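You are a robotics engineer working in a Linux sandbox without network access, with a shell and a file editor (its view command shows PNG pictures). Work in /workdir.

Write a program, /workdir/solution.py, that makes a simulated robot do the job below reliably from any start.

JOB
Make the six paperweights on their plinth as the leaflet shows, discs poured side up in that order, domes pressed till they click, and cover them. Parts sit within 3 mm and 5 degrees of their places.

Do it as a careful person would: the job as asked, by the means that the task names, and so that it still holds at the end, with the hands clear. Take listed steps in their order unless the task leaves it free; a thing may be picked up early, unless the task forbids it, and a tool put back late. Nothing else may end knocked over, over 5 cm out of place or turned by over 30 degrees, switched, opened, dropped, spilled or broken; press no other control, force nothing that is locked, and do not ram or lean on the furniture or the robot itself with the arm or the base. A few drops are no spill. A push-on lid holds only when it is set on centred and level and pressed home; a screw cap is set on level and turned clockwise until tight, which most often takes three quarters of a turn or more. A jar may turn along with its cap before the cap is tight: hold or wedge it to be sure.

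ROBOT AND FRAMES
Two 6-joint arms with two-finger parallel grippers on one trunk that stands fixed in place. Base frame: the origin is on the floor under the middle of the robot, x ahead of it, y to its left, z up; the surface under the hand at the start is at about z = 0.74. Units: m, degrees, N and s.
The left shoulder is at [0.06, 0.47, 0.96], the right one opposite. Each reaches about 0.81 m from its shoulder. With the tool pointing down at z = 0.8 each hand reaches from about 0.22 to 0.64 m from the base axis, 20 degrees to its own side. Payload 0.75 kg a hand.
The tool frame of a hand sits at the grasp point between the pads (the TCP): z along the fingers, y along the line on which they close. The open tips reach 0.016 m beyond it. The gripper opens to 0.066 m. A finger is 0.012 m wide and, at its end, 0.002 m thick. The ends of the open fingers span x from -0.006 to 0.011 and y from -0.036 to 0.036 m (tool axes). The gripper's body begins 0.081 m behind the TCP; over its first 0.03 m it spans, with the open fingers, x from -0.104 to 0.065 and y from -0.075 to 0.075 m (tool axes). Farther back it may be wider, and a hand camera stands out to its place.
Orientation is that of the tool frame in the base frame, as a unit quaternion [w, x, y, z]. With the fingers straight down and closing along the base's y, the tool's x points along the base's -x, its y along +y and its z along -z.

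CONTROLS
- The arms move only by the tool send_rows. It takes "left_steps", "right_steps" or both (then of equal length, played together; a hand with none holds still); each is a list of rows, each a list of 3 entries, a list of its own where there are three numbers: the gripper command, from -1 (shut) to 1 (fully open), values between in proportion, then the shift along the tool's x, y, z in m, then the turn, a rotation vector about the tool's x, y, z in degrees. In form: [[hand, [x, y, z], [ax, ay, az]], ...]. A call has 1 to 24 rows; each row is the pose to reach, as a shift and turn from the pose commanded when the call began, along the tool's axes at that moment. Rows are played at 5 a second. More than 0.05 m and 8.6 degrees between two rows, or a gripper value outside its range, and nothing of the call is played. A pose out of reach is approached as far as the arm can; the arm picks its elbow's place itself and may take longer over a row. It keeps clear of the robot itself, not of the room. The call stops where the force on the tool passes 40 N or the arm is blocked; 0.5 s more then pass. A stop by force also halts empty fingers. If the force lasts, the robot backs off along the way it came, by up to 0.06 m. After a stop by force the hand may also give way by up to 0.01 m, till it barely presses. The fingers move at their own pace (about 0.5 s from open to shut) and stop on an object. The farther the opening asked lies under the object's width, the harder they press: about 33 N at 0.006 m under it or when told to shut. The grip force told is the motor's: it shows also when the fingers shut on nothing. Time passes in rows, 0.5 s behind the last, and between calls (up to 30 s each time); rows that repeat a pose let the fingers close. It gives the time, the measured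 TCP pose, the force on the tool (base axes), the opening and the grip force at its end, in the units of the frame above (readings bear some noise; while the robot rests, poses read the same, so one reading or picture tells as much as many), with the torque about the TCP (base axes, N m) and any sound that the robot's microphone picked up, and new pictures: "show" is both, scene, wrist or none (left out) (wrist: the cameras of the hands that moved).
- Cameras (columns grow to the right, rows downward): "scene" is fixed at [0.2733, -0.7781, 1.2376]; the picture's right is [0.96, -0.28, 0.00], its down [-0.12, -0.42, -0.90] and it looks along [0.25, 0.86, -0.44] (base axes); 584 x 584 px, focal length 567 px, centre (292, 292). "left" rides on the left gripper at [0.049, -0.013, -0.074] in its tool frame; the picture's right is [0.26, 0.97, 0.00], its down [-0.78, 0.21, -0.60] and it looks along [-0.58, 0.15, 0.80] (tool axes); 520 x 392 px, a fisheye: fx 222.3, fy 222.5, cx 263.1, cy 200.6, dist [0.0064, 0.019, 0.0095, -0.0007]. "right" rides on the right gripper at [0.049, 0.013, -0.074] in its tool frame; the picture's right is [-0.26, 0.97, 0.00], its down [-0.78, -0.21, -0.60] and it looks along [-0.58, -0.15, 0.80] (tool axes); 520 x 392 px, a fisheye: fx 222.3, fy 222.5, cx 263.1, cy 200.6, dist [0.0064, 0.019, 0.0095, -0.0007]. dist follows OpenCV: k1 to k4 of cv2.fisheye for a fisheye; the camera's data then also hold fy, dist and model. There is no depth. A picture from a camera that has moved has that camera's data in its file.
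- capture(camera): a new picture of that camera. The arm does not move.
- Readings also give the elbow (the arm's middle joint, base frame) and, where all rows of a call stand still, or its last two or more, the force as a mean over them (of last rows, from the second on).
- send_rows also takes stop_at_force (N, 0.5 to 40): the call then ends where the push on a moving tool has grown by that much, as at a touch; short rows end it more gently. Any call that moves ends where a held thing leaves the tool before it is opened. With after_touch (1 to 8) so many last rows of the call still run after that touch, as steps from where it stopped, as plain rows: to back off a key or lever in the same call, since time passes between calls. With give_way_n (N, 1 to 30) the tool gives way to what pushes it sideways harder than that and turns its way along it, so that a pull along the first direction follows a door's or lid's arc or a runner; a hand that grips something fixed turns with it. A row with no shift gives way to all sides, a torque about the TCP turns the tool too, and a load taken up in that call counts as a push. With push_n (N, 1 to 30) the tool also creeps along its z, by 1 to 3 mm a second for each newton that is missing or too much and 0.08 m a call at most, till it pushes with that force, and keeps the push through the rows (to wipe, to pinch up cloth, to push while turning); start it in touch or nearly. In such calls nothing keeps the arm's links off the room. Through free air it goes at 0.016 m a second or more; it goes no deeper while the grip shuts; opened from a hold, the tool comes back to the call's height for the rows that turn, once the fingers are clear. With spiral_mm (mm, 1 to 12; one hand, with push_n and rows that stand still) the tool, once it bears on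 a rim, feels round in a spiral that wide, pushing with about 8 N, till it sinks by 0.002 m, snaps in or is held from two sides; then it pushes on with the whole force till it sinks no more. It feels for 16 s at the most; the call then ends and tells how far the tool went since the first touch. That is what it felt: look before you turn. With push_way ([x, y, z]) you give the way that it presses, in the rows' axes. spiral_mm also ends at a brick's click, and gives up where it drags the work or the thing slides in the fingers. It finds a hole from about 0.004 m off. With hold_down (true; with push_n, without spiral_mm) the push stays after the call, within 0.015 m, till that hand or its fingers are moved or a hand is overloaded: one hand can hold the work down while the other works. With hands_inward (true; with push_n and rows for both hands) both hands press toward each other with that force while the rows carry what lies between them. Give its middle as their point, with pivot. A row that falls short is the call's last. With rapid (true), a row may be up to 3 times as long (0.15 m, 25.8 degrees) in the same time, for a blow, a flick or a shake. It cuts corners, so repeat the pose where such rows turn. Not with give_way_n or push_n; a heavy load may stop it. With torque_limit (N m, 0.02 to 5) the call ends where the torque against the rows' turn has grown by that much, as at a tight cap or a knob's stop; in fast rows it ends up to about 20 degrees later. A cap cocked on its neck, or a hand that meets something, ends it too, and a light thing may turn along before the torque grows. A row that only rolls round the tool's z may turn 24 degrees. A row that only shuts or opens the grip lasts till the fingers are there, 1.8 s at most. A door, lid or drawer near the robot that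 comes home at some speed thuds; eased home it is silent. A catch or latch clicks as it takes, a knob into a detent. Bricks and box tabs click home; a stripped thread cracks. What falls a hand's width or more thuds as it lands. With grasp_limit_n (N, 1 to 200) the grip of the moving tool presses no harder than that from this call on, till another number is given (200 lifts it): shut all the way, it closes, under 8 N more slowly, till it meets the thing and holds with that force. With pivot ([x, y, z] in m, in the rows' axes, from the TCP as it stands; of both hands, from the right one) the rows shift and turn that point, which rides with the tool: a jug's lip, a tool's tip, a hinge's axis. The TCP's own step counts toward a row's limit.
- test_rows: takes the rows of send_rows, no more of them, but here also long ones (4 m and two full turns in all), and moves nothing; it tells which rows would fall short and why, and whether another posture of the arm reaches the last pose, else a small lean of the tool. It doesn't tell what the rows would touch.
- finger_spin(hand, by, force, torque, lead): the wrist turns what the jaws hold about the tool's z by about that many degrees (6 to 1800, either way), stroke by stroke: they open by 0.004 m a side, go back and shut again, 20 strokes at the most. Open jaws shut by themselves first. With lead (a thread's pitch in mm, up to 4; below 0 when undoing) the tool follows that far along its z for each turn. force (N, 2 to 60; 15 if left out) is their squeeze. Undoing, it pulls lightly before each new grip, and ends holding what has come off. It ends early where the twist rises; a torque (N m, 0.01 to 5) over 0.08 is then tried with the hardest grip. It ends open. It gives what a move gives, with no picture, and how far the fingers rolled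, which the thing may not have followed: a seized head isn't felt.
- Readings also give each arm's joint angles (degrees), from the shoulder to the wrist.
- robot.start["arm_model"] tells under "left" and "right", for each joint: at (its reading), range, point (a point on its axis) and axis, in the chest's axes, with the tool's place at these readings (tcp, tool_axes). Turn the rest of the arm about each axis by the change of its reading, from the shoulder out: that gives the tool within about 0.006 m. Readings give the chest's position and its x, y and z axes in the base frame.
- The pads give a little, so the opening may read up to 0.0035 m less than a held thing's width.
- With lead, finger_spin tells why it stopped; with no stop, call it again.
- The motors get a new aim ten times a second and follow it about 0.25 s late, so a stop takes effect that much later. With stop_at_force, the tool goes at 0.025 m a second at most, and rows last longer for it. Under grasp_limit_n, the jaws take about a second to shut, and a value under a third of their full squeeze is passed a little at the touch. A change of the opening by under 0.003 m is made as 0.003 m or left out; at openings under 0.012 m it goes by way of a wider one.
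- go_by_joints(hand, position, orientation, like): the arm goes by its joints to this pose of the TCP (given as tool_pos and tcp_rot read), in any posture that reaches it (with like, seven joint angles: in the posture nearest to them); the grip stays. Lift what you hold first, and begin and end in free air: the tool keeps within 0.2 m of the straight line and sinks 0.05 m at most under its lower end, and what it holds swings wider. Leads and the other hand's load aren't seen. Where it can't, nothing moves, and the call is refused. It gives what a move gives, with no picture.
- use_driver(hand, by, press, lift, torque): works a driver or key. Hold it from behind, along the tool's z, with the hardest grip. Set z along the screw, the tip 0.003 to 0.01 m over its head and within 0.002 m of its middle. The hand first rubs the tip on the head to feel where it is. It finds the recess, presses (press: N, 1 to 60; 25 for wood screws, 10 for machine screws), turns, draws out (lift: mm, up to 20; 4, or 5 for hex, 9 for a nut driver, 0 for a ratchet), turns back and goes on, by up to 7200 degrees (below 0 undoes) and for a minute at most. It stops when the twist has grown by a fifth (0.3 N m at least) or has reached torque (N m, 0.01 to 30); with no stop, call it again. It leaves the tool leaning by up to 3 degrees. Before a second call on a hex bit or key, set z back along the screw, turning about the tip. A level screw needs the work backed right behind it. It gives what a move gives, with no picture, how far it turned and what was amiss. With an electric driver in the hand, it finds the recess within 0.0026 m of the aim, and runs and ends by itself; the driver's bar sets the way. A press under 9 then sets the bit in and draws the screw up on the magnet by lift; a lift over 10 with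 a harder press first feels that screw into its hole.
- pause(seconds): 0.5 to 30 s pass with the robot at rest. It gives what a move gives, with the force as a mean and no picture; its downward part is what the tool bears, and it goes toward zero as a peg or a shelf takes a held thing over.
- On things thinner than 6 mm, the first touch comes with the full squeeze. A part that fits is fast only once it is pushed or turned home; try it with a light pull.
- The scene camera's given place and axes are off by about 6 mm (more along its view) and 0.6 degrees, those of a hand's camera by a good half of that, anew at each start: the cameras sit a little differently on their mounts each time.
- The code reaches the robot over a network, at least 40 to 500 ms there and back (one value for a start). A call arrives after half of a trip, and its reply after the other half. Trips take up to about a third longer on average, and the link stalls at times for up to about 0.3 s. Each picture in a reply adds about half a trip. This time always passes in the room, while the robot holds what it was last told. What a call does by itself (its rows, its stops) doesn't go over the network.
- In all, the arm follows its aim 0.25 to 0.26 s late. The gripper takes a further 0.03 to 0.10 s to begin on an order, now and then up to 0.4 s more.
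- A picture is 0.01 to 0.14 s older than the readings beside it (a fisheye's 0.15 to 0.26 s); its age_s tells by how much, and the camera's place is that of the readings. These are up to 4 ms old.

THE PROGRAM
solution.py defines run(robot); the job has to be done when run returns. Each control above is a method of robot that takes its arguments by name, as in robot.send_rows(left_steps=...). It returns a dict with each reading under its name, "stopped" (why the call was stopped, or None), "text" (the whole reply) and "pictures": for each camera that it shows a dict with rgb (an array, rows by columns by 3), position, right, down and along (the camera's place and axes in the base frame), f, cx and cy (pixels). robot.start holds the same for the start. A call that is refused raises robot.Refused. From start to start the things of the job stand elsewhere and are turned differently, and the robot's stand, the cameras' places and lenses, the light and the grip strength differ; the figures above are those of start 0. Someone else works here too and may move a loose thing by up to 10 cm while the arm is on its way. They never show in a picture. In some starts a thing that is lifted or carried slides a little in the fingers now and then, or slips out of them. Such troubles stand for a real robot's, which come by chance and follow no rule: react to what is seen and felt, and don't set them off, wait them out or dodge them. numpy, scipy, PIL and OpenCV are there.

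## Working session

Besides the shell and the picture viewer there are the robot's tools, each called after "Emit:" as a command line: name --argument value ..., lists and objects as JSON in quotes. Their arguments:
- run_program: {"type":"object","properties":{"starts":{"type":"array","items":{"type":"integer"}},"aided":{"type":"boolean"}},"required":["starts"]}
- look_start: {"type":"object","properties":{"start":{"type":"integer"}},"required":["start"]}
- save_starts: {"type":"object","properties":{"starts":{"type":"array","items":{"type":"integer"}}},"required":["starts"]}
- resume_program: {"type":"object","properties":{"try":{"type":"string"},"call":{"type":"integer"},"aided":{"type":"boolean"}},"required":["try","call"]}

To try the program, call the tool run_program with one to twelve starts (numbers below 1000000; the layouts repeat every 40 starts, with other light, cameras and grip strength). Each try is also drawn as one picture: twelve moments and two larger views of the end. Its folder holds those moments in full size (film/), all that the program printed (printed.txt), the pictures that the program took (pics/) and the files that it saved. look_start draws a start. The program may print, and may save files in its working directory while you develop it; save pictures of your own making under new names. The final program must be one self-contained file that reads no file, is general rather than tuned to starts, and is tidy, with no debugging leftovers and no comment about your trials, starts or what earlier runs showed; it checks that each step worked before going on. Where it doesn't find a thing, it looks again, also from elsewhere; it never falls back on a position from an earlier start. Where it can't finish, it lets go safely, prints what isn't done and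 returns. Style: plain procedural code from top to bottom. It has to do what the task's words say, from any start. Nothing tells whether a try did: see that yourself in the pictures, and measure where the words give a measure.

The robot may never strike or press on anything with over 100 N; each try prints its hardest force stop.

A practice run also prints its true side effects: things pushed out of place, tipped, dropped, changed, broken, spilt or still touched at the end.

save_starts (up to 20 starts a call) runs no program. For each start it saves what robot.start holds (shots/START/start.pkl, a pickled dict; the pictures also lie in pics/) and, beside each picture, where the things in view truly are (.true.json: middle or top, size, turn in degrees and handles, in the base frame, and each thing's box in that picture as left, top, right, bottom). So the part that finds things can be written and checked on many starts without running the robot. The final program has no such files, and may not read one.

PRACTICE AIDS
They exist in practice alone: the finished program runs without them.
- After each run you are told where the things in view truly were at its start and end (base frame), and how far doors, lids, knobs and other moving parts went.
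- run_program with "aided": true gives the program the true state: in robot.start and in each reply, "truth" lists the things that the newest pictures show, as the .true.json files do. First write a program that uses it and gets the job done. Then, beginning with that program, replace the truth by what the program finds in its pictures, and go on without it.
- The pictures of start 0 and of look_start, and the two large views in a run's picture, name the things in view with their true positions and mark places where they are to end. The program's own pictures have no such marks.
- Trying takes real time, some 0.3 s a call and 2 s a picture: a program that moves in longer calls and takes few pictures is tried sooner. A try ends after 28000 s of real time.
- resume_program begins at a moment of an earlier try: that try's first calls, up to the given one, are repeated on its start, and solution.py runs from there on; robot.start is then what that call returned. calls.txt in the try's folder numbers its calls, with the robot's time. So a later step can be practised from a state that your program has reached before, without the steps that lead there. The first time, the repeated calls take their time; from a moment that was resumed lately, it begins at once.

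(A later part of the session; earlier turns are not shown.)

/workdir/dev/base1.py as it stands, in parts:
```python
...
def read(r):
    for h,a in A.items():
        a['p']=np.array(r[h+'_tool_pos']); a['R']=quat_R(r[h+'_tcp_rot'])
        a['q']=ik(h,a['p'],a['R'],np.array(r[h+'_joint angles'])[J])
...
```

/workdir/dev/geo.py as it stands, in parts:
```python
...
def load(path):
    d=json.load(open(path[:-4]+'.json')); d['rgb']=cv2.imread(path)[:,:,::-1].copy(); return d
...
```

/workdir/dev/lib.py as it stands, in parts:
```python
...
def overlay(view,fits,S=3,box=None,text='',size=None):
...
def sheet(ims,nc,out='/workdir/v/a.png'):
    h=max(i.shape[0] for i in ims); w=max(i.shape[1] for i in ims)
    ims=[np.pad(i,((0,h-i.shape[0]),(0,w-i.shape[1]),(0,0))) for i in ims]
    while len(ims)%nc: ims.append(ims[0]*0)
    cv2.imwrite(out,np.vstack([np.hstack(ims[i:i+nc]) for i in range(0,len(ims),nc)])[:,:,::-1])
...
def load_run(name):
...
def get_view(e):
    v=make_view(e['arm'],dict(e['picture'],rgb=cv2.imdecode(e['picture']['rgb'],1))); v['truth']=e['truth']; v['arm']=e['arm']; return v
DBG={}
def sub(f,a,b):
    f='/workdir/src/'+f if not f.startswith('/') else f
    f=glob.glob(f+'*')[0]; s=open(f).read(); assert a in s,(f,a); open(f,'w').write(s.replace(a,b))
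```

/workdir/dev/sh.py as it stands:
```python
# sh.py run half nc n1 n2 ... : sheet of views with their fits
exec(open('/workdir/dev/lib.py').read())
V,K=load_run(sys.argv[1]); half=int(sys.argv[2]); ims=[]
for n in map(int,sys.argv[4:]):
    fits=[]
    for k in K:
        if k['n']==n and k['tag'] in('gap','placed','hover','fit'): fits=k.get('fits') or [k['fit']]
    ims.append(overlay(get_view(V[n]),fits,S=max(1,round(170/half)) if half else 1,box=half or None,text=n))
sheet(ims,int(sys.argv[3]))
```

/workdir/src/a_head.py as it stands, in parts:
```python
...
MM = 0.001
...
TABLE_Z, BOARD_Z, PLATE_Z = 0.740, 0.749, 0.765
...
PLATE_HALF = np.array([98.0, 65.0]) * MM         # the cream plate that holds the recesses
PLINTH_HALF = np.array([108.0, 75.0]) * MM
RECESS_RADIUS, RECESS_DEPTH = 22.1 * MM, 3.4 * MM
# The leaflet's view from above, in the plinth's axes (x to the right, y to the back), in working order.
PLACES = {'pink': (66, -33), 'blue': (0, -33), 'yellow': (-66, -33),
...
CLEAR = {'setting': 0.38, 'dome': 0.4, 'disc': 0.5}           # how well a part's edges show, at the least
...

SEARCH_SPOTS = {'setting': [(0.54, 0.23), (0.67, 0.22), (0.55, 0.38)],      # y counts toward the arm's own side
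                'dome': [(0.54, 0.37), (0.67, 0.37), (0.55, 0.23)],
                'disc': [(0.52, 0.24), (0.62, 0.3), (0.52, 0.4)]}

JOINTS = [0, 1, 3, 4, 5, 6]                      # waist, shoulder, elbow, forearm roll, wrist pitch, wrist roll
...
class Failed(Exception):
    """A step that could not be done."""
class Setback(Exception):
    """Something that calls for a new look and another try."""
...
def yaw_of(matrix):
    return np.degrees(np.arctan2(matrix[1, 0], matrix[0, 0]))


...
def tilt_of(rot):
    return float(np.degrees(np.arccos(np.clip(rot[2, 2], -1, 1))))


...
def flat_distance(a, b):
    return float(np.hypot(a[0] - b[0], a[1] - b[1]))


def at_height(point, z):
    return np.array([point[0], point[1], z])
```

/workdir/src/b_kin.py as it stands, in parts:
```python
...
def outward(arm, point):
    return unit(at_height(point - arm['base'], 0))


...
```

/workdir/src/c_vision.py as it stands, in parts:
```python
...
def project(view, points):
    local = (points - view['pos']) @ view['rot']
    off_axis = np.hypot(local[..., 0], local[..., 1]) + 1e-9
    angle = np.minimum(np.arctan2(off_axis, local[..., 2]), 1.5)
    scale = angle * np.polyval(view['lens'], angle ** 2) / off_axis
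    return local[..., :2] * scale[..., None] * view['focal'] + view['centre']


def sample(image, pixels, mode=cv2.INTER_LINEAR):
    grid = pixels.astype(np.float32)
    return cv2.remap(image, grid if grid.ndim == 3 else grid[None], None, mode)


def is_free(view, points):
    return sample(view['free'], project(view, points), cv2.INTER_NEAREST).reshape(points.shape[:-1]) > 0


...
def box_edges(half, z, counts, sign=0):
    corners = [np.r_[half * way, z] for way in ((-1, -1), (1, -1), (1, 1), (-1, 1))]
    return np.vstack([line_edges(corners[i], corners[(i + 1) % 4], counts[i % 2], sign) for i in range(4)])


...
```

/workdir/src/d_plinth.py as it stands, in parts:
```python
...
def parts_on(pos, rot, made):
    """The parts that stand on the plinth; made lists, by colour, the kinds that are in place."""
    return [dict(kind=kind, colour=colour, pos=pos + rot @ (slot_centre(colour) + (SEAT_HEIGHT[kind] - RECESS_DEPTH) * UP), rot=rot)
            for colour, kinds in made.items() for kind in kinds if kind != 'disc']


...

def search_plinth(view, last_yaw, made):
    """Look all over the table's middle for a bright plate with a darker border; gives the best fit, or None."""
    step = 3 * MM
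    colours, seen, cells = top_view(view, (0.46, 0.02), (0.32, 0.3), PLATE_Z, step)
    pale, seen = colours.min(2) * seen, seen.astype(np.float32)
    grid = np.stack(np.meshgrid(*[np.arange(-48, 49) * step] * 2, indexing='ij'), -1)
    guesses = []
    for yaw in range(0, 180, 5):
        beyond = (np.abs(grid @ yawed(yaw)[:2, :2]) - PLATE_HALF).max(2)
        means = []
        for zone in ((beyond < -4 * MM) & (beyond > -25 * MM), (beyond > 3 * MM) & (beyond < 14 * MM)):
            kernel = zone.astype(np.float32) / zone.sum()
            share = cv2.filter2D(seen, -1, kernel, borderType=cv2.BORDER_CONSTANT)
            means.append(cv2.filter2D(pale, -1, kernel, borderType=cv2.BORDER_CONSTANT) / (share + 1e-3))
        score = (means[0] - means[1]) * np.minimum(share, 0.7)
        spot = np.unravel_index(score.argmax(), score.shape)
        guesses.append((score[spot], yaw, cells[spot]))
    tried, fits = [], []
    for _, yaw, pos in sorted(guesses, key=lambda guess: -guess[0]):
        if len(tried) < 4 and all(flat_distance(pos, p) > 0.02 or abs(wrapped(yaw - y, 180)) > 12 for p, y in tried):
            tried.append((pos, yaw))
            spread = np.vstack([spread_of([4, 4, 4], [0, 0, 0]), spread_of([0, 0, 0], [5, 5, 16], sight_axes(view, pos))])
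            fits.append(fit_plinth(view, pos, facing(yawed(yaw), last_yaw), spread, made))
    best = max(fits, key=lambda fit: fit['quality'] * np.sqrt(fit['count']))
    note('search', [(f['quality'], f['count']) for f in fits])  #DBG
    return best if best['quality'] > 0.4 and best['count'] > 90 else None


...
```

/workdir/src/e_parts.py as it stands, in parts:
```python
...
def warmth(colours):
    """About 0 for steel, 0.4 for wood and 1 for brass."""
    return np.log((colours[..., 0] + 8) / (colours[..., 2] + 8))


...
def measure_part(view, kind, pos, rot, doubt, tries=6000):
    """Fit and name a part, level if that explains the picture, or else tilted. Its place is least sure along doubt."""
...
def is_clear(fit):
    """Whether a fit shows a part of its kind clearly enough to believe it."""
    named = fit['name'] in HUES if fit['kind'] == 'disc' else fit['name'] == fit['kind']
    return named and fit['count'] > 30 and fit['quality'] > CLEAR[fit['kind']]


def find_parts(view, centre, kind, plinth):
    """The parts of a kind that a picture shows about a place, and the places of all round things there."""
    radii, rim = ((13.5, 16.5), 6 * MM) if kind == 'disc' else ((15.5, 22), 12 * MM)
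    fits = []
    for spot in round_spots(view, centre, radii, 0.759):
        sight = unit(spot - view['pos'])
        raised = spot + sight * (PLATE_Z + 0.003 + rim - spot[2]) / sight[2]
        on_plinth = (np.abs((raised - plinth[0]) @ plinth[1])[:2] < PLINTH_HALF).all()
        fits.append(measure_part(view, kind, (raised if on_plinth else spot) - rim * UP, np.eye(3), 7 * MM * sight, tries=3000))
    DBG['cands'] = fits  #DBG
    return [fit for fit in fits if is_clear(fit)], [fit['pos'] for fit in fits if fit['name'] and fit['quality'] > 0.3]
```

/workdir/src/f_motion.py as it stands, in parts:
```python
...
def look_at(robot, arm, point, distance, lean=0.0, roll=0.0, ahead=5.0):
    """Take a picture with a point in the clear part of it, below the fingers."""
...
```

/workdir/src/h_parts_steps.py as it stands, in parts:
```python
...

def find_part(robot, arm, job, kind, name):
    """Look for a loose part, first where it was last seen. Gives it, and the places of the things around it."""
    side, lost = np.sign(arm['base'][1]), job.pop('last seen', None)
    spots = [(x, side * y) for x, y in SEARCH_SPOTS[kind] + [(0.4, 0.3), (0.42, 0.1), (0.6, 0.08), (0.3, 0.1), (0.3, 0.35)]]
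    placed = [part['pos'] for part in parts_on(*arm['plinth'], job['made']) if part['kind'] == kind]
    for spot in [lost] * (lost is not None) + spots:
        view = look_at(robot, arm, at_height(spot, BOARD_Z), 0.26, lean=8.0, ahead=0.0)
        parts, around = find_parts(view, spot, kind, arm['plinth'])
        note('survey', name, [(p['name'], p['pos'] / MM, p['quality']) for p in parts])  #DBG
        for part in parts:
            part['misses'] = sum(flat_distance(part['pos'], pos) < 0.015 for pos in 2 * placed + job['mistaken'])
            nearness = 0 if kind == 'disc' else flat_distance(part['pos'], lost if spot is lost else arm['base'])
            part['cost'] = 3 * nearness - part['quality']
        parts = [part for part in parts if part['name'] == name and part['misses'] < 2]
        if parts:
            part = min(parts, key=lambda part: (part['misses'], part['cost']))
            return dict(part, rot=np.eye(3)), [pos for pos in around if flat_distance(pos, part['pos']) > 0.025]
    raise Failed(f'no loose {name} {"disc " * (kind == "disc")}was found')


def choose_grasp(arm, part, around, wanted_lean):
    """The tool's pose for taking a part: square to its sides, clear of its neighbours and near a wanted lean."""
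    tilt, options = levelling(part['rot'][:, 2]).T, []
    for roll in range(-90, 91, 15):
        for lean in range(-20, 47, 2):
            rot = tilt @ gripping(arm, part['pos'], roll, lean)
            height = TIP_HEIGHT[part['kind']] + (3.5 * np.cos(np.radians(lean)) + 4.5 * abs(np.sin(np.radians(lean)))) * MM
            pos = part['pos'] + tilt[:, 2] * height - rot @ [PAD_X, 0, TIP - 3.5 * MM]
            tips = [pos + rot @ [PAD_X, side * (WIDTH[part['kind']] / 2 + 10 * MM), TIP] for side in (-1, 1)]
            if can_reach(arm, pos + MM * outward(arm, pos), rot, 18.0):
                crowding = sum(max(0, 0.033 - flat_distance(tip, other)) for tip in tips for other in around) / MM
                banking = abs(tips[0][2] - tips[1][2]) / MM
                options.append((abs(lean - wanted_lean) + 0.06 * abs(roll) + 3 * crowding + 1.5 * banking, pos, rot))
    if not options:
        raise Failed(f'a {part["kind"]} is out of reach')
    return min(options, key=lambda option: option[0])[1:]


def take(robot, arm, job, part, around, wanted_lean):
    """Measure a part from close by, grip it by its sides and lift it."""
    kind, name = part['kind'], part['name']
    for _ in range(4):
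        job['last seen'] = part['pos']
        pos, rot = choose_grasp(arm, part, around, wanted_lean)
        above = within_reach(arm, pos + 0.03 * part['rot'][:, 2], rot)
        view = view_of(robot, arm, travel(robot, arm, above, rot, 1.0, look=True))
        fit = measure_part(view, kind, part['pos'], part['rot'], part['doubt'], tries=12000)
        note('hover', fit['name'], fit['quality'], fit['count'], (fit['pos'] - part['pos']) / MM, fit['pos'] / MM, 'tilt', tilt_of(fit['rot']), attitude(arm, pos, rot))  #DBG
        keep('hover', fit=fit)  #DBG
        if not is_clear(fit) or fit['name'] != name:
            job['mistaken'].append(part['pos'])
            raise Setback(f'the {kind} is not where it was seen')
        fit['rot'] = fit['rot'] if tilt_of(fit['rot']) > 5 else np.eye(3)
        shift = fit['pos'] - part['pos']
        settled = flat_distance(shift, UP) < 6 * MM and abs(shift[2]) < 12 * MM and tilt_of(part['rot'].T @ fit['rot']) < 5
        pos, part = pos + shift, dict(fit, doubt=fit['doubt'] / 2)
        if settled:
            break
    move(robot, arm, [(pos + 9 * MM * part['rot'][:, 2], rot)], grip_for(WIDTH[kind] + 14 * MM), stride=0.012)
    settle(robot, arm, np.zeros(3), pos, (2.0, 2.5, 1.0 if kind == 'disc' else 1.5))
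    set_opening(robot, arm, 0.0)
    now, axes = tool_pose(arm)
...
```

View /workdir/v/a.png

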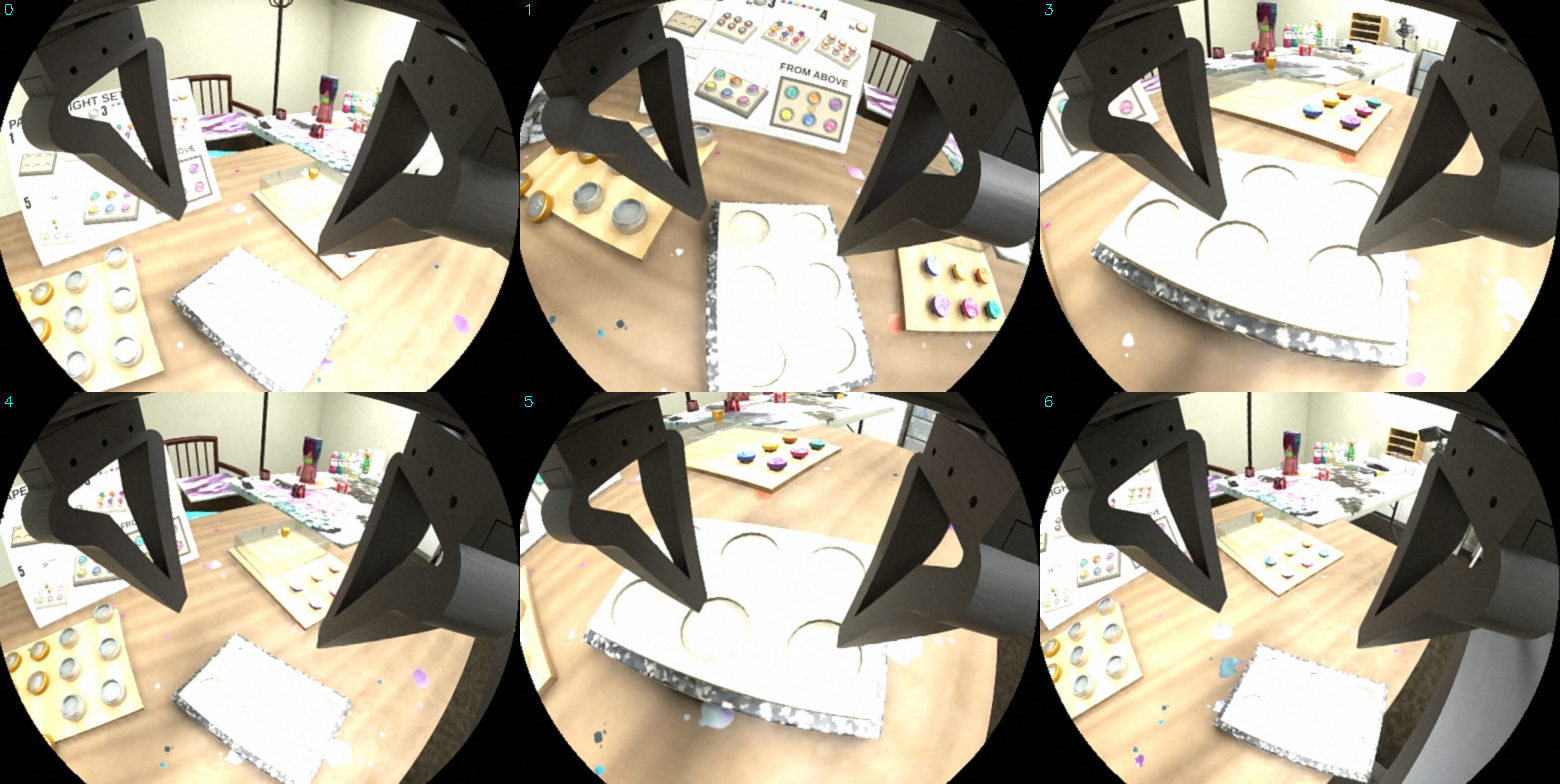

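```bash
cd /workdir; cat > dev/t9.py <<'E'
exec(open('/workdir/dev/lib.py').read())
import re
def feats(view,f):
    out=[]
    for d in (-5,3,5,7):
        ring=box_edges(PLATE_HALF+d*MM,(0 if d<0 else -3.5*MM),(56,38))[:,:3]@f['rot'].T+f['pos']
        c=sample(view['image'],project(view,ring))[0][is_free(view,ring)]
        out.append((np.median(c.min(1)),np.median(warmth(c))) if len(c) else (0,0))
    return np.array(out).ravel()
src=open('/workdir/src/d_plinth.py').read()
for run in ['011_start2','011_start3','015','017_start2','017_start7']:
    V,K=load_run(run)
    log=open(glob.glob(f'runs/{run}*')[0]+'/log.txt').read()
    ns=[int(m) for m in re.findall(r'v(\d+) search',log)]
    for n in ns:
        if n not in V: continue
        e=V[n]; e['arm'].setdefault('held',None)
        try: view=get_view(e)
        except Exception as x: print(run,n,'err',x); continue
        FITS=[]
        _fp=fit_plinth
        def fit_plinth(*a,**k):
            f=_fp(*a,**k); FITS.append(f); return f
        note=lambda *a:None
        search_plinth(view,-90,{})
        fit_plinth=_fp
        for f in FITS: print(run,n,'%.2f %3d'%(f['quality'],f['count']),(f['pos']/MM).round(),'%.0f tilt %.0f'%(yaw_of(f['rot']),tilt_of(f['rot'])),feats(view,f))
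E
python3 dev/t9.py; grep -A3 "c85 v31 =====" runs/017_start7/log.txt | cut -c1-600;  grep "survey" runs/017_start7/log.txt | cut -c1-600
```

```text
015 0 0.60 362 [587. -53. 775.] -73 tilt 6 [226.42   0.06 149.3    0.14 129.7    0.13 111.93   0.12]
015 0 0.59 362 [586. -53. 776.] -73 tilt 6 [225.51   0.06 148.47   0.14 127.     0.13 110.79   0.12]
015 0 0.60 363 [586. -53. 775.] -73 tilt 5 [226.16   0.06 146.13   0.15 127.9    0.13 111.4    0.13]
015 0 0.15 368 [569. -62. 780.] -34 tilt 3 [189.84   0.13 127.06   0.27 124.43   0.35 123.64   0.38]
015 1 0.67 404 [592. -44. 761.] -78 tilt 2 [232.69   0.01 143.13   0.09 117.58   0.18 111.94   0.3 ]
015 1 0.66 404 [592. -44. 761.] -78 tilt 1 [232.24   0.01 134.99   0.1  116.04   0.21 109.66   0.32]
015 1 0.47 302 [553. -19. 761.] -168 tilt 2 [230.9    0.01 149.17   0.11 121.71   0.23 115.7    0.34]
015 1 0.65 404 [592. -44. 761.] -78 tilt 1 [232.05   0.01 132.15   0.1  114.59   0.21 108.25   0.32]
015 5 0.71 379 [519. -37. 765.] -82 tilt 0 [251.14   0.01 150.44   0.08 132.55   0.1  125.62   0.16]
015 5 0.71 380 [519. -37. 765.] -83 tilt 1 [251.13   0.01 152.53   0.08 133.82   0.1  127.05   0.19]
015 5 0.70 380 [519. -37. 765.] -83 tilt 1 [251.15   0.01 148.84   0.08 134.22   0.11 125.55   0.18]
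015 5 0.45 337 [482.  -9. 766.] -173 tilt 0 [234.45   0.07 144.16   0.12 130.81   0.21 124.     0.32]
015 7 0.67 398 [307.  -9. 765.] -88 tilt 0 [230.76   0.06 139.17   0.09 123.34   0.12 109.49   0.21]
015 7 0.65 398 [307.  -9. 766.] -88 tilt 1 [230.72   0.06 139.13   0.08 123.83   0.11 109.55   0.2 ]
015 7 0.16 396 [306.  -2. 768.] -75 tilt 3 [183.24   0.11 126.18   0.18 107.32   0.21 102.68   0.33]
015 7 0.37 404 [339.  25. 766.] 1 tilt 1 [214.15   0.08 127.14   0.14 111.1    0.25 108.54   0.35]
015 11 0.63 351 [311.  -1. 765.] -84 tilt 1 [246.25   0.01 164.11   0.1  151.34   0.13 135.28   0.22]
015 11 0.62 351 [311.  -2. 766.] -84 tilt 1 [246.26   0.01 167.35   0.09 153.37   0.13 136.15   0.22]
015 11 0.62 351 [311.  -1. 766.] -84 tilt 2 [246.35   0.01 168.29   0.09 151.21   0.12 135.15   0.2 ]
015 11 0.27 315 [331. -34. 772.] -177 tilt 5 [128.06   0.16 117.02   0.33 118.34   0.35 119.73   0.36]
017_start2 0 0.64 164 [524.  14. 766.] -160 tilt 4 [254.09   0.   223.26   0.04 215.25   0.09 206.37   0.12]
017_start2 0 0.55 152 [ 603. -196.  754.] -179 tilt 3 [249.44   0.02 169.89   0.33 180.26   0.32 183.12   0.31]
017_start2 0 0.36 231 [575.  -6. 746.] -70 tilt 2 [253.35   0.   197.91   0.13 194.13   0.19 191.64   0.21]
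017_start2 0 0.81  83 [ 565. -209.  779.] -88 tilt 2 [251.49   0.01 172.57   0.33 180.74   0.31 184.49   0.3 ]
017_start2 4 0.58 173 [442.  24. 767.] -160 tilt 1 [254.04   0.   213.15   0.02 199.55   0.09 191.72   0.2 ]
017_start2 4 0.48 153 [ 542. -173.  764.] -1 tilt 1 [248.09   0.03 212.83   0.17 201.18   0.21 200.79   0.22]
017_start2 4 0.49 197 [ 573. -205.  760.] -88 tilt 6 [245.79   0.04 213.34   0.16 202.01   0.2  197.49   0.22]
017_start2 4 0.34 214 [485.   5. 771.] -70 tilt 4 [253.31   0.   184.97   0.05 181.9    0.15 178.46   0.23]
017_start2 6 0.58 192 [315.   7. 773.] -157 tilt 3 [254.    -0.   201.5    0.03 192.99   0.06 186.89   0.17]
017_start2 6 0.59 192 [316.   7. 773.] -157 tilt 3 [253.92   0.   202.16   0.03 190.5    0.06 187.42   0.17]
017_start2 6 0.42 126 [271.  20. 769.] -67 tilt 3 [253.11  -0.   205.49   0.14 199.3    0.2  195.14   0.23]
017_start2 6 0.58 265 [ 545. -195.  786.] -92 tilt 2 [244.88   0.04 183.91   0.27 195.03   0.25 189.25   0.27]
017_start7 0 0.70 404 [527. -11. 772.] -172 tilt 3 [206.6    0.08 129.08   0.08 108.86   0.12  96.59   0.23]
017_start7 0 0.71 404 [527. -11. 772.] 8 tilt 3 [206.61   0.07 127.9    0.08 109.25   0.12  96.58   0.23]
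017_start7 0 0.70 404 [527. -11. 772.] -172 tilt 3 [206.59   0.08 126.92   0.08 106.91   0.13  95.76   0.25]
017_start7 0 0.42 391 [499. -48. 773.] -82 tilt 3 [195.03   0.1  119.62   0.09 126.47   0.1  122.31   0.11]
017_start7 4 0.73 395 [428.  11. 765.] -168 tilt 0 [197.87   0.1  115.2    0.07 107.6    0.08  97.9    0.19]
017_start7 4 0.72 395 [428.  11. 765.] -168 tilt 0 [197.8    0.1  116.79   0.07 107.41   0.08  97.71   0.19]
017_start7 4 0.70 395 [428.  11. 765.] 12 tilt 1 [197.94   0.1  117.59   0.07 107.14   0.08  98.25   0.17]
017_start7 4 0.49 328 [389.  36. 765.] -78 tilt 0 [195.52   0.1  126.43   0.1  118.5    0.12 107.18   0.14]
017_start7 6 0.73 401 [318.   9. 765.] -165 tilt 0 [213.52   0.1  130.29   0.06 121.67   0.07 108.64   0.17]
017_start7 6 0.72 401 [318.   9. 765.] -165 tilt 0 [213.45   0.1  135.1    0.06 123.4    0.07 111.16   0.16]
017_start7 6 0.18 388 [309.   9. 768.] 1 tilt 3 [187.88   0.12 140.95   0.13 107.79   0.14 104.77   0.15]
017_start7 6 0.51 309 [278.  33. 766.] -75 tilt 1 [212.1    0.1  139.57   0.09 128.37   0.12 116.5    0.13]
017_start7 10 0.70 372 [318.   1. 763.] -163 tilt 1 [202.99   0.14 123.63   0.15 110.84   0.18  98.73   0.3 ]
017_start7 10 0.69 371 [318.   1. 763.] -163 tilt 1 [202.87   0.14 125.37   0.15 111.92   0.17  99.4    0.3 ]
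017_start7 10 0.68 370 [318.   1. 763.] 17 tilt 1 [203.05   0.14 125.31   0.15 109.95   0.19  97.47   0.32]
017_start7 10 0.45 318 [296. -41. 764.] -73 tilt 2 [200.15   0.15 124.66   0.16 114.51   0.2  104.71   0.24]
c85 v31 ===== setting purple
c86 v31    miss [-0.06 -0.09 0.23 0.51 -0.13 -0.08] [-0.39 -1.10 -0.36]
c86 v32 survey setting ()
c87 v32    miss [-0.16 0.03 -0.11 0.53 0.35 -0.09] [-0.70 0.20 -0.05]
c39 v14 survey setting ((setting [543.7 203.5 751.3] 0.484) (setting [520.0 281.7 750.8] 0.445) (setting [592.4 282.2 748.1] 0.477) (setting [636.6 218.4 742.9] 0.41))
c41 v16 survey setting ((setting [490.2 202.8 749.5] 0.499) (setting [591.1 281.3 749.0] 0.522) (setting [543.4 201.8 747.8] 0.51))
c56 v22 survey setting ((setting [546.4 200.0 739.4] 0.551) (setting [492.0 199.8 743.1] 0.555))
c70 v27 survey setting ((setting [547.8 201.0 740.1] 0.527))
c86 v32 survey setting ()
c87 v33 survey setting ((setting [743.6 36.1 749.8] 0.398))
```

```bash
cd /workdir; cat > dev/t10.py <<'E'
exec(open('/workdir/dev/lib.py').read())
V,K=load_run(sys.argv[1]); kind=sys.argv[2]; ims=[]
for n in map(int,sys.argv[3:]):
    e=V[n]; view=get_view(e)
    ax=view['tool_rot'][:,2]; c=view['pos']+ax*(BOARD_Z-view['pos'][2])/ax[2]
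    parts,around=find_parts(view,c,kind,e['arm']['plinth'])
    print(n,'centre',c/MM)
    for f in DBG['cands']: print('  ',f['name'],'%.2f %d'%(f['quality'],f['count']),(f['pos']/MM).round(),'tilt %.0f'%tilt_of(f['rot']),np.array(f.get('tone',(0,0))),is_clear(f))
    ims.append(overlay(view,DBG['cands'],S=2,box=(60,100,460,392),text=n))
sheet(ims,2)
E
python3 dev/t10.py 017_start7 setting 14 15 22 32
```

```text
14 centre [540.05 228.92 749.  ]
   dome 0.46 199 [591. 353. 750.] tilt 0 [0.96 0.11] False
   setting 0.56 179 [546. 200. 740.] tilt 10 [ 0.05 -0.05] True
   dome 0.47 200 [528. 359. 751.] tilt 0 [1.  0.1] False
   setting 0.44 201 [520. 282. 751.] tilt 1 [ 0.09 -0.03] True
   setting 0.47 207 [592. 282. 748.] tilt 0 [ 0.1  -0.04] True
   dome 0.47 196 [592. 427. 746.] tilt 2 [1.01 0.11] False
   setting 0.41 190 [635. 219. 745.] tilt 21 [0.33 0.06] True
   dome 0.47 104 [522. 429. 744.] tilt 5 [1.1  0.11] False
   None 0.20 206 [588. 203. 752.] tilt 0 [0.42 0.39] False
   setting 0.22 187 [702. 328. 749.] tilt 0 [0.23 0.1 ] False
   None 0.23 204 [556. 261. 749.] tilt 0 [0.37 0.36] False
   None 0.26 194 [555. 434. 746.] tilt 0 [0.57 0.43] False
   setting 0.32 192 [734.  63. 747.] tilt 0 [0.11 0.16] False
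   None 0.18 205 [506. 196. 749.] tilt 0 [0.37 0.35] False
   None 0.22 198 [554. 392. 753.] tilt 0 [0.54 0.48] False
   setting 0.21 193 [714. 173. 746.] tilt 0 [0.19 0.09] False
   None 0.18 207 [560. 312. 748.] tilt 0 [0.47 0.46] False
15 centre [472.68 289.21 749.  ]
   dome 0.37 189 [519. 426. 746.] tilt 3 [1.22 0.15] False
   dome 0.36 189 [526. 360. 748.] tilt 0 [1.18 0.09] False
   setting 0.45 192 [592. 281. 748.] tilt 1 [ 0.16 -0.01] True
   setting 0.59 127 [490. 204. 750.] tilt 1 [ 0.38 -0.05] True
   dome 0.41 102 [449. 350. 751.] tilt 7 [1.1  0.12] False
   None 0.21 190 [584. 206. 743.] tilt 0 [0.47 0.43] False
   setting 0.26 188 [622. 226. 745.] tilt 0 [0.46 0.19] False
   setting 0.34 88 [428. 207. 748.] tilt 1 [0.37 0.07] False
   None 0.27 89 [579. 414. 747.] tilt 0 [0.55 1.  ] False
   None 0.37 60 [431. 287. 743.] tilt 1 [0 0] False
   None 0.13 199 [495. 258. 745.] tilt 0 [0.38 0.33] False
   None 0.15 185 [534. 292. 751.] tilt 0 [0.47 0.45] False
   setting 0.34 83 [541. 215. 747.] tilt 12 [0.46 0.03] False
   None 0.24 188 [657. 212. 743.] tilt 0 [0.36 0.37] False
22 centre [537.99 225.47 749.  ]
   setting 0.52 176 [547. 201. 741.] tilt 11 [ 0.05 -0.05] True
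   setting 0.54 187 [492. 200. 742.] tilt 12 [ 0.03 -0.04] True
   dome 0.46 198 [591. 353. 750.] tilt 1 [0.96 0.11] False
   dome 0.47 200 [528. 359. 752.] tilt 0 [1.  0.1] False
   dome 0.36 196 [591. 423. 741.] tilt 0 [0.88 0.12] False
   setting 0.28 200 [631. 221. 753.] tilt 0 [0.44 0.06] False
   dome 0.39 111 [520. 423. 741.] tilt 0 [0.96 0.12] False
   None 0.20 206 [590. 212. 747.] tilt 0 [0.45 0.37] False
   None 0.23 195 [554. 422. 751.] tilt 0 [0.56 0.47] False
   setting 0.24 171 [701. 327. 751.] tilt 0 [0.21 0.11] False
   setting 0.23 193 [713. 166. 753.] tilt 0 [0.12 0.09] False
32 centre [538.32 227.71 749.  ]
   dome 0.46 199 [591. 352. 751.] tilt 0 [0.97 0.11] False
   dome 0.46 203 [528. 360. 751.] tilt 1 [1.  0.1] False
   dome 0.48 195 [592. 426. 748.] tilt 3 [1.03 0.11] False
   setting 0.29 199 [635. 218. 745.] tilt 1 [0.44 0.06] False
   dome 0.37 120 [524. 426. 742.] tilt 11 [0.95 0.11] False
   setting 0.25 194 [714. 162. 750.] tilt 0 [0.13 0.09] False
   setting 0.22 177 [703. 330. 750.] tilt 0 [0.22 0.11] False
   None 0.25 194 [556. 435. 745.] tilt 0 [0.56 0.43] False
```

View /workdir/v/a.png

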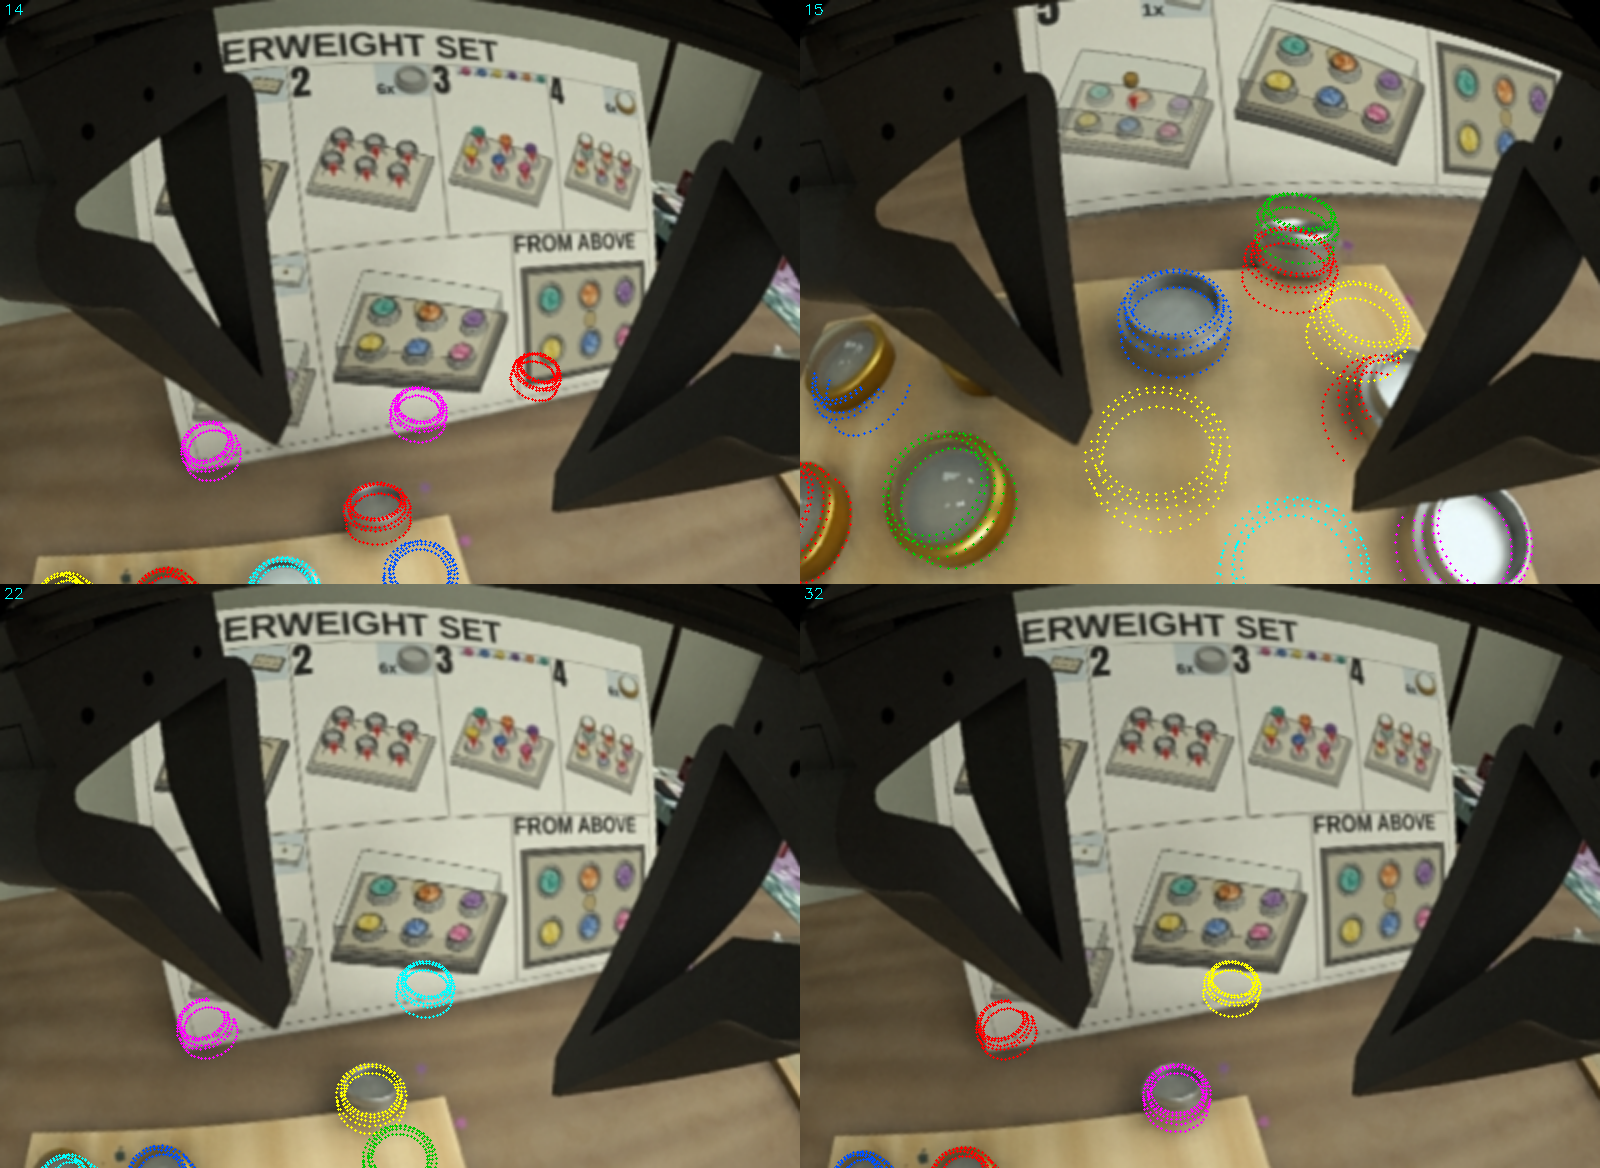

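```bash
cd /workdir; python3 - <<'E'
s=open('dev/t9.py').read()
a=s.index('def feats'); b=s.index("src=open")
s=s[:a]+'''def feats(view,f):
    ring=box_edges(PLATE_HALF+4*MM,-3.5*MM,(56,38))[:,:3]@f['rot'].T+f['pos']
    c=sample(view['image'],project(view,ring))[0][is_free(view,ring)]
    ring=box_edges(PLATE_HALF-5*MM,0,(56,38))[:,:3]@f['rot'].T+f['pos']
    p=sample(view['image'],project(view,ring))[0][is_free(view,ring)]
    return np.array([np.median(np.abs(np.diff(c.mean(1)))),np.median(warmth(c))-np.median(warmth(p)),np.percentile(warmth(c),75)-np.median(warmth(p))])
'''+s[b:]
open('dev/t9.py','w').write(s)
E
python3 dev/t9.py | awk '!seen[$1 $2 substr($0,index($0,"["),8)]++'
```

```text
015 0 0.60 362 [587. -53. 775.] -73 tilt 6 [9.71 0.1  0.16]
015 0 0.59 362 [586. -53. 776.] -73 tilt 6 [9.09 0.1  0.17]
015 0 0.15 368 [569. -62. 780.] -34 tilt 3 [3.25 0.21 0.29]
015 1 0.67 404 [592. -44. 761.] -78 tilt 2 [18.37  0.11  0.17]
015 1 0.47 302 [553. -19. 761.] -168 tilt 2 [7.19 0.15 0.2 ]
015 5 0.71 379 [519. -37. 765.] -82 tilt 0 [22.74  0.08  0.14]
015 5 0.45 337 [482.  -9. 766.] -173 tilt 0 [5.81 0.09 0.3 ]
015 7 0.67 398 [307.  -9. 765.] -88 tilt 0 [19.73  0.03  0.07]
015 7 0.16 396 [306.  -2. 768.] -75 tilt 3 [3.2  0.07 0.32]
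015 7 0.37 404 [339.  25. 766.] 1 tilt 1 [3.47 0.11 0.34]
015 11 0.63 351 [311.  -1. 765.] -84 tilt 1 [15.4   0.1   0.13]
015 11 0.27 315 [331. -34. 772.] -177 tilt 5 [2.51 0.18 0.29]
017_start2 0 0.64 164 [524.  14. 766.] -160 tilt 4 [8.86 0.06 0.13]
017_start2 0 0.55 152 [ 603. -196.  754.] -179 tilt 3 [1.63 0.31 0.35]
017_start2 0 0.36 231 [575.  -6. 746.] -70 tilt 2 [3.07 0.16 0.23]
017_start2 0 0.81  83 [ 565. -209.  779.] -88 tilt 2 [2.3  0.31 0.34]
017_start2 4 0.58 173 [442.  24. 767.] -160 tilt 1 [17.29  0.05  0.08]
017_start2 4 0.48 153 [ 542. -173.  764.] -1 tilt 1 [1.7  0.16 0.32]
017_start2 4 0.49 197 [ 573. -205.  760.] -88 tilt 6 [2.27 0.14 0.31]
017_start2 4 0.34 214 [485.   5. 771.] -70 tilt 4 [4.44 0.09 0.3 ]
017_start2 6 0.58 192 [315.   7. 773.] -157 tilt 3 [11.92  0.05  0.16]
017_start2 6 0.59 192 [316.   7. 773.] -157 tilt 3 [10.81  0.04  0.19]
017_start2 6 0.42 126 [271.  20. 769.] -67 tilt 3 [2.32 0.18 0.23]
017_start2 6 0.58 265 [ 545. -195.  786.] -92 tilt 2 [2.07 0.21 0.31]
017_start7 0 0.70 404 [527. -11. 772.] -172 tilt 3 [14.11  0.02  0.07]
017_start7 0 0.42 391 [499. -48. 773.] -82 tilt 3 [2.8  0.   0.26]
017_start7 4 0.73 395 [428.  11. 765.] -168 tilt 0 [13.38 -0.03 -0.  ]
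017_start7 4 0.49 328 [389.  36. 765.] -78 tilt 0 [5.11 0.   0.02]
017_start7 6 0.73 401 [318.   9. 765.] -165 tilt 0 [14.59 -0.05 -0.01]
017_start7 6 0.18 388 [309.   9. 768.] 1 tilt 3 [4.16 0.02 0.16]
017_start7 6 0.51 309 [278.  33. 766.] -75 tilt 1 [5.04 0.01 0.02]
017_start7 10 0.70 372 [318.   1. 763.] -163 tilt 1 [18.73  0.01  0.06]
017_start7 10 0.45 318 [296. -41. 764.] -73 tilt 2 [3.04 0.03 0.29]
```

```bash
cd /workdir; cat > /tmp/e.py <<'E'
exec(open('/workdir/dev/lib.py').read())
sub('d_','''def search_plinth(''','''def speckle(view, fit):
    """How much the brightness varies along the border of a fitted plate: granite is speckled, wood is smooth."""
    ring = box_edges(PLATE_HALF + 4 * MM, -LEDGE_DEPTH, (56, 38))[:, :3] @ fit['rot'].T + fit['pos']
    brightness = sample(view['image'], project(view, ring))[0].mean(1)[is_free(view, ring)]
    return float(np.median(np.abs(np.diff(brightness)))) if len(brightness) > 30 else 0.0


def search_plinth(''')
sub('d_','''    best = max(fits, key=lambda fit: fit['quality'] * np.sqrt(fit['count']))
    note('search', [(f['quality'], f['count']) for f in fits])  #DBG
    return best if best['quality'] > 0.4 and best['count'] > 90 else None
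''','''    note('search', [(f['quality'], f['count'], speckle(view, f)) for f in fits])  #DBG
    fits = [fit for fit in fits if fit['quality'] > 0.4 and fit['count'] > 90 and speckle(view, fit) > 2.8]
    return max(fits, key=lambda fit: fit['quality'] * np.sqrt(fit['count'] * min(speckle(view, fit), 8)), default=None)
''')
sub('a_','''RECESS_RADIUS, RECESS_DEPTH = 22.1 * MM, 3.4 * MM
''','''RECESS_RADIUS, RECESS_DEPTH, LEDGE_DEPTH = 22.1 * MM, 3.4 * MM, 3.5 * MM
''')
sub('a_','''SEARCH_SPOTS = {'setting': [(0.54, 0.23), (0.67, 0.22), (0.55, 0.38)],      # y counts toward the arm's own side
                'dome': [(0.54, 0.37), (0.67, 0.37), (0.55, 0.23)],
                'disc': [(0.52, 0.24), (0.62, 0.3), (0.52, 0.4)]}
''','''# Where a hand looks for loose parts; y counts toward its own side.
SEARCH_SPOTS = {'setting': [(0.46, 0.24), (0.59, 0.22), (0.5, 0.38)],
                'dome': [(0.46, 0.38), (0.59, 0.38), (0.5, 0.24)],
                'disc': [(0.49, 0.24), (0.58, 0.3), (0.49, 0.4)]}
WIDER_SEARCH = [(0.35, 0.28), (0.42, 0.1), (0.56, 0.08), (0.28, 0.12), (0.25, 0.35), (0.42, 0.52), (0.58, 0.52)]
''')
sub('e_','''    """The parts of a kind that a picture shows about a place, and the places of all round things there."""''',
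'''    """Fit a part of a kind to every round thing that a picture shows about a place."""''')
sub('e_','''    DBG['cands'] = fits  #DBG
    return [fit for fit in fits if is_clear(fit)], [fit['pos'] for fit in fits if fit['name'] and fit['quality'] > 0.3]
''','''    return [fit for fit in fits if fit['name'] and fit['count'] > 30]
''')
s=open('src/h_parts_steps.py').read()
a=s.index('def find_part('); b=s.index('def choose_grasp')
s=s[:a]+'''def find_part(robot, arm, job, kind, name):
    """Look for a loose part, first where it was last seen. Gives it, and the places of the things around it."""
    side, lost = np.sign(arm['base'][1]), job.pop('last seen', None)
    placed = [part['pos'] for part in parts_on(*arm['plinth'], job['made']) if part['kind'] == kind]
    for spot in [lost] * (lost is not None) + [(x, side * y) for x, y in SEARCH_SPOTS[kind] + WIDER_SEARCH]:
        view = look_at(robot, arm, at_height(spot, BOARD_Z), 0.26, lean=4.0 if spot is lost else 8.0, ahead=8.0 * (spot is lost))
        fits = find_parts(view, np.add(spot[:2], 0.04 * outward(arm, at_height(spot, 0))[:2]), kind, arm['plinth'])
        note('survey', name, [(p['name'], p['pos'] / MM, p['quality']) for p in fits if p['quality'] > 0.25])  #DBG
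        for fit in fits:
            fit['misses'] = sum(flat_distance(fit['pos'], pos) < 0.015 for pos in 2 * placed + job['mistaken'])
            nearness = 0 if kind == 'disc' else flat_distance(fit['pos'], lost if spot is lost else arm['base'])
            fit['cost'] = fit['misses'] + 3 * nearness - 2 * min(fit['quality'], CLEAR[kind] + 0.08)
        parts = [fit for fit in fits if fit['name'] == name and fit['misses'] < 2 and fit['quality'] > CLEAR[kind] - 0.12
                 and flat_distance(fit['pos'], arm['base']) < 0.76 and flat_distance(fit['pos'], spot) < 0.16]
        for part in sorted(parts, key=lambda fit: fit['cost'])[:3]:
            if part['quality'] < CLEAR[kind] + 0.06:
                view = look_at(robot, arm, part['pos'], 0.17, lean=8.0)
                part = measure_part(view, kind, part['pos'], np.eye(3), 1.5 * part['doubt'], tries=20000)
                note('closer', part['name'], part['pos'] / MM, part['quality'], tilt_of(part['rot']))  #DBG
            if is_clear(part) and part['name'] == name:
                around = [fit['pos'] for fit in fits if fit['quality'] > 0.3 and flat_distance(fit['pos'], part['pos']) > 0.025]
                return dict(part, rot=part['rot'] if tilt_of(part['rot']) > 15 else np.eye(3)), around
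            job['mistaken'].append(part['pos'])
    raise Failed(f'no loose {name} {"disc " * (kind == "disc")}was found')


'''+s[b:]
s=s.replace("for lean in range(-20, 47, 2):","for lean in range(-20, 65, 2):")
s=s.replace('''        raise Failed(f'a {part["kind"]} is out of reach')''','''        raise Setback(f'a {part["kind"]} is out of reach')''')
s=s.replace('''        job['last seen'] = part['pos']
        pos, rot = choose_grasp(arm, part, around, wanted_lean)
''','''        job['last seen'] = part['pos']
        job['mistaken'].append(part['pos'])
        pos, rot = choose_grasp(arm, part, around, wanted_lean)
''')
s=s.replace('''            job['mistaken'].append(part['pos'])
            raise Setback(f'the {kind} is not where it was seen')
''','''            raise Setback(f'the {kind} is not where it was seen')
        job['mistaken'].pop()
''')
open('src/h_parts_steps.py','w').write(s)
E
python3 /tmp/e.py; sed -i 's/parts,around=find_parts(\(.*\))$/DBG["cands"]=find_parts(\1)/; s/box=(60,100,460,392)/box=(60,0,460,280)/' dev/t10.py
python3 dev/sh.py 011_start3 0 2 2>/dev/null; ls runs/011_start3/pics | tail -8; ls runs/007_start6/pics | head -40; ls shots | head -30
```

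```text
078_left.json
078_left.png
079_left.json
079_left.png
082_right.json
082_right.png
083_right.json
083_right.png
000_left.json
000_left.png
000_right.json
000_right.png
000_scene.json
000_scene.png
005_right.json
005_right.png
006_right.json
006_right.png
008_right.json
008_right.png
009_right.json
009_right.png
010_right.json
010_right.png
012_right.json
012_right.png
013_right.json
013_right.png
014_right.json
014_right.png
016_right.json
016_right.png
017_right.json
017_right.png
018_right.json
018_right.png
023_left.json
023_left.png
023_scene.json
023_scene.png
024_left.json
024_left.png
024_scene.json
024_scene.png
025_left.json
025_left.png
025_scene.json
025_scene.png
0
1
10
11
12
13
14
15
16
17
18
19
2
3
4
5
6
7
8
9
```

```bash
cd /workdir; python3 - <<'E'
import cv2,numpy as np
fs=['runs/007_start6/pics/%03d_right.png'%i for i in (10,12,14,17)]+['runs/011_start3/pics/%03d_right.png'%i for i in (82,83)]
ims=[cv2.imread(f)[::-1,::-1] for f in fs]
cv2.imwrite('v/a.png',np.vstack([np.hstack(ims[:3]),np.hstack(ims[3:])]))
E
python3 - <<'E'
import json,glob
for s in range(20):
    for f in glob.glob(f'/workdir/shots/{s}/pics/*right.true.json')+glob.glob(f'/workdir/shots/{s}/pics/*scene.true.json'):
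        t=json.load(open(f))
        L=t if isinstance(t,list) else t.get('things',t)
        c=[x for x in L if 'cover' in json.dumps(x)]
        if c: print(s,json.dumps(c[0])[:330]); break
E
```

```text
0 {"name": "clear cover", "centre": [0.624, -0.227, 0.784], "size": [0.205, 0.139, 0.07], "yaw": -88.0, "tilt": 0, "foot_top_z": [0.749, 0.819], "box": [212, 193, 314, 260]}
1 {"name": "clear cover", "centre": [0.673, -0.295, 0.784], "size": [0.205, 0.139, 0.07], "yaw": -90.0, "tilt": 0, "foot_top_z": [0.749, 0.819], "box": [252, 181, 360, 258]}
2 {"name": "clear cover", "centre": [0.723, -0.245, 0.784], "size": [0.205, 0.139, 0.07], "yaw": -90.0, "tilt": 0, "foot_top_z": [0.749, 0.819], "box": [223, 243, 310, 292]}
3 {"name": "clear cover", "centre": [0.723, -0.295, 0.784], "size": [0.205, 0.139, 0.07], "yaw": -90.0, "tilt": 0, "foot_top_z": [0.749, 0.819], "box": [218, 223, 334, 295]}
4 {"name": "clear cover", "centre": [0.672, -0.3, 0.784], "size": [0.205, 0.139, 0.07], "yaw": -96.0, "tilt": 0, "foot_top_z": [0.749, 0.819], "box": [215, 225, 318, 288]}
5 {"name": "clear cover", "centre": [0.623, -0.245, 0.784], "size": [0.205, 0.139, 0.07], "yaw": -90.0, "tilt": 0, "foot_top_z": [0.749, 0.819], "box": [242, 182, 347, 259]}
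6 {"name": "clear cover", "centre": [0.622, -0.245, 0.784], "size": [0.205, 0.139, 0.07], "yaw": -89.0, "tilt": 0, "foot_top_z": [0.749, 0.819], "box": [223, 163, 355, 263]}
7 {"name": "clear cover", "centre": [0.62, -0.264, 0.784], "size": [0.205, 0.139, 0.07], "yaw": -93.0, "tilt": 0, "foot_top_z": [0.749, 0.819], "box": [207, 198, 308, 264]}
8 {"name": "clear cover", "centre": [0.673, -0.295, 0.784], "size": [0.205, 0.139, 0.07], "yaw": -90.0, "tilt": 0, "foot_top_z": [0.749, 0.819], "box": [200, 201, 295, 266]}
9 {"name": "clear cover", "centre": [0.624, -0.215, 0.784], "size": [0.205, 0.139, 0.07], "yaw": -92.0, "tilt": 0, "foot_top_z": [0.749, 0.819], "box": [205, 202, 315, 271]}
10 {"name": "clear cover", "centre": [0.623, -0.273, 0.784], "size": [0.205, 0.139, 0.07], "yaw": -92.0, "tilt": 0, "foot_top_z": [0.749, 0.819], "box": [218, 179, 346, 271]}
11 {"name": "clear cover", "centre": [0.622, -0.309, 0.784], "size": [0.205, 0.139, 0.07], "yaw": -93.0, "tilt": 0, "foot_top_z": [0.749, 0.819], "box": [239, 194, 342, 271]}
12 {"name": "clear cover", "centre": [0.666, -0.267, 0.784], "size": [0.205, 0.139, 0.07], "yaw": 90.0, "tilt": 0, "foot_top_z": [0.749, 0.819], "box": [212, 185, 343, 272]}
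13 {"name": "clear cover", "centre": [0.723, -0.245, 0.784], "size": [0.205, 0.139, 0.07], "yaw": -90.0, "tilt": 0, "foot_top_z": [0.749, 0.819], "box": [208, 240, 304, 299]}
14 {"name": "clear cover", "centre": [0.617, -0.189, 0.784], "size": [0.205, 0.139, 0.07], "yaw": -90.0, "tilt": 0, "foot_top_z": [0.749, 0.819], "box": [234, 179, 349, 260]}
15 {"name": "clear cover", "centre": [0.673, -0.245, 0.784], "size": [0.205, 0.139, 0.07], "yaw": -90.0, "tilt": 0, "foot_top_z": [0.749, 0.819], "box": [224, 229, 342, 302]}
16 {"name": "clear cover", "centre": [0.673, -0.245, 0.784], "size": [0.205, 0.139, 0.07], "yaw": -90.0, "tilt": 0, "foot_top_z": [0.749, 0.819], "box": [240, 198, 341, 264]}
17 {"name": "clear cover", "centre": [0.623, -0.245, 0.784], "size": [0.205, 0.139, 0.07], "yaw": -90.0, "tilt": 0, "foot_top_z": [0.749, 0.819], "box": [230, 180, 339, 258]}
18 {"name": "clear cover", "centre": [0.675, -0.29, 0.784], "size": [0.205, 0.139, 0.07], "yaw": -90.0, "tilt": 0, "foot_top_z": [0.749, 0.819], "box": [251, 188, 362, 266]}
19 {"name": "clear cover", "centre": [0.674, -0.212, 0.784], "size": [0.205, 0.139, 0.07], "yaw": -94.0, "tilt": 0, "foot_top_z": [0.749, 0.819], "box": [236, 217, 354, 289]}
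```

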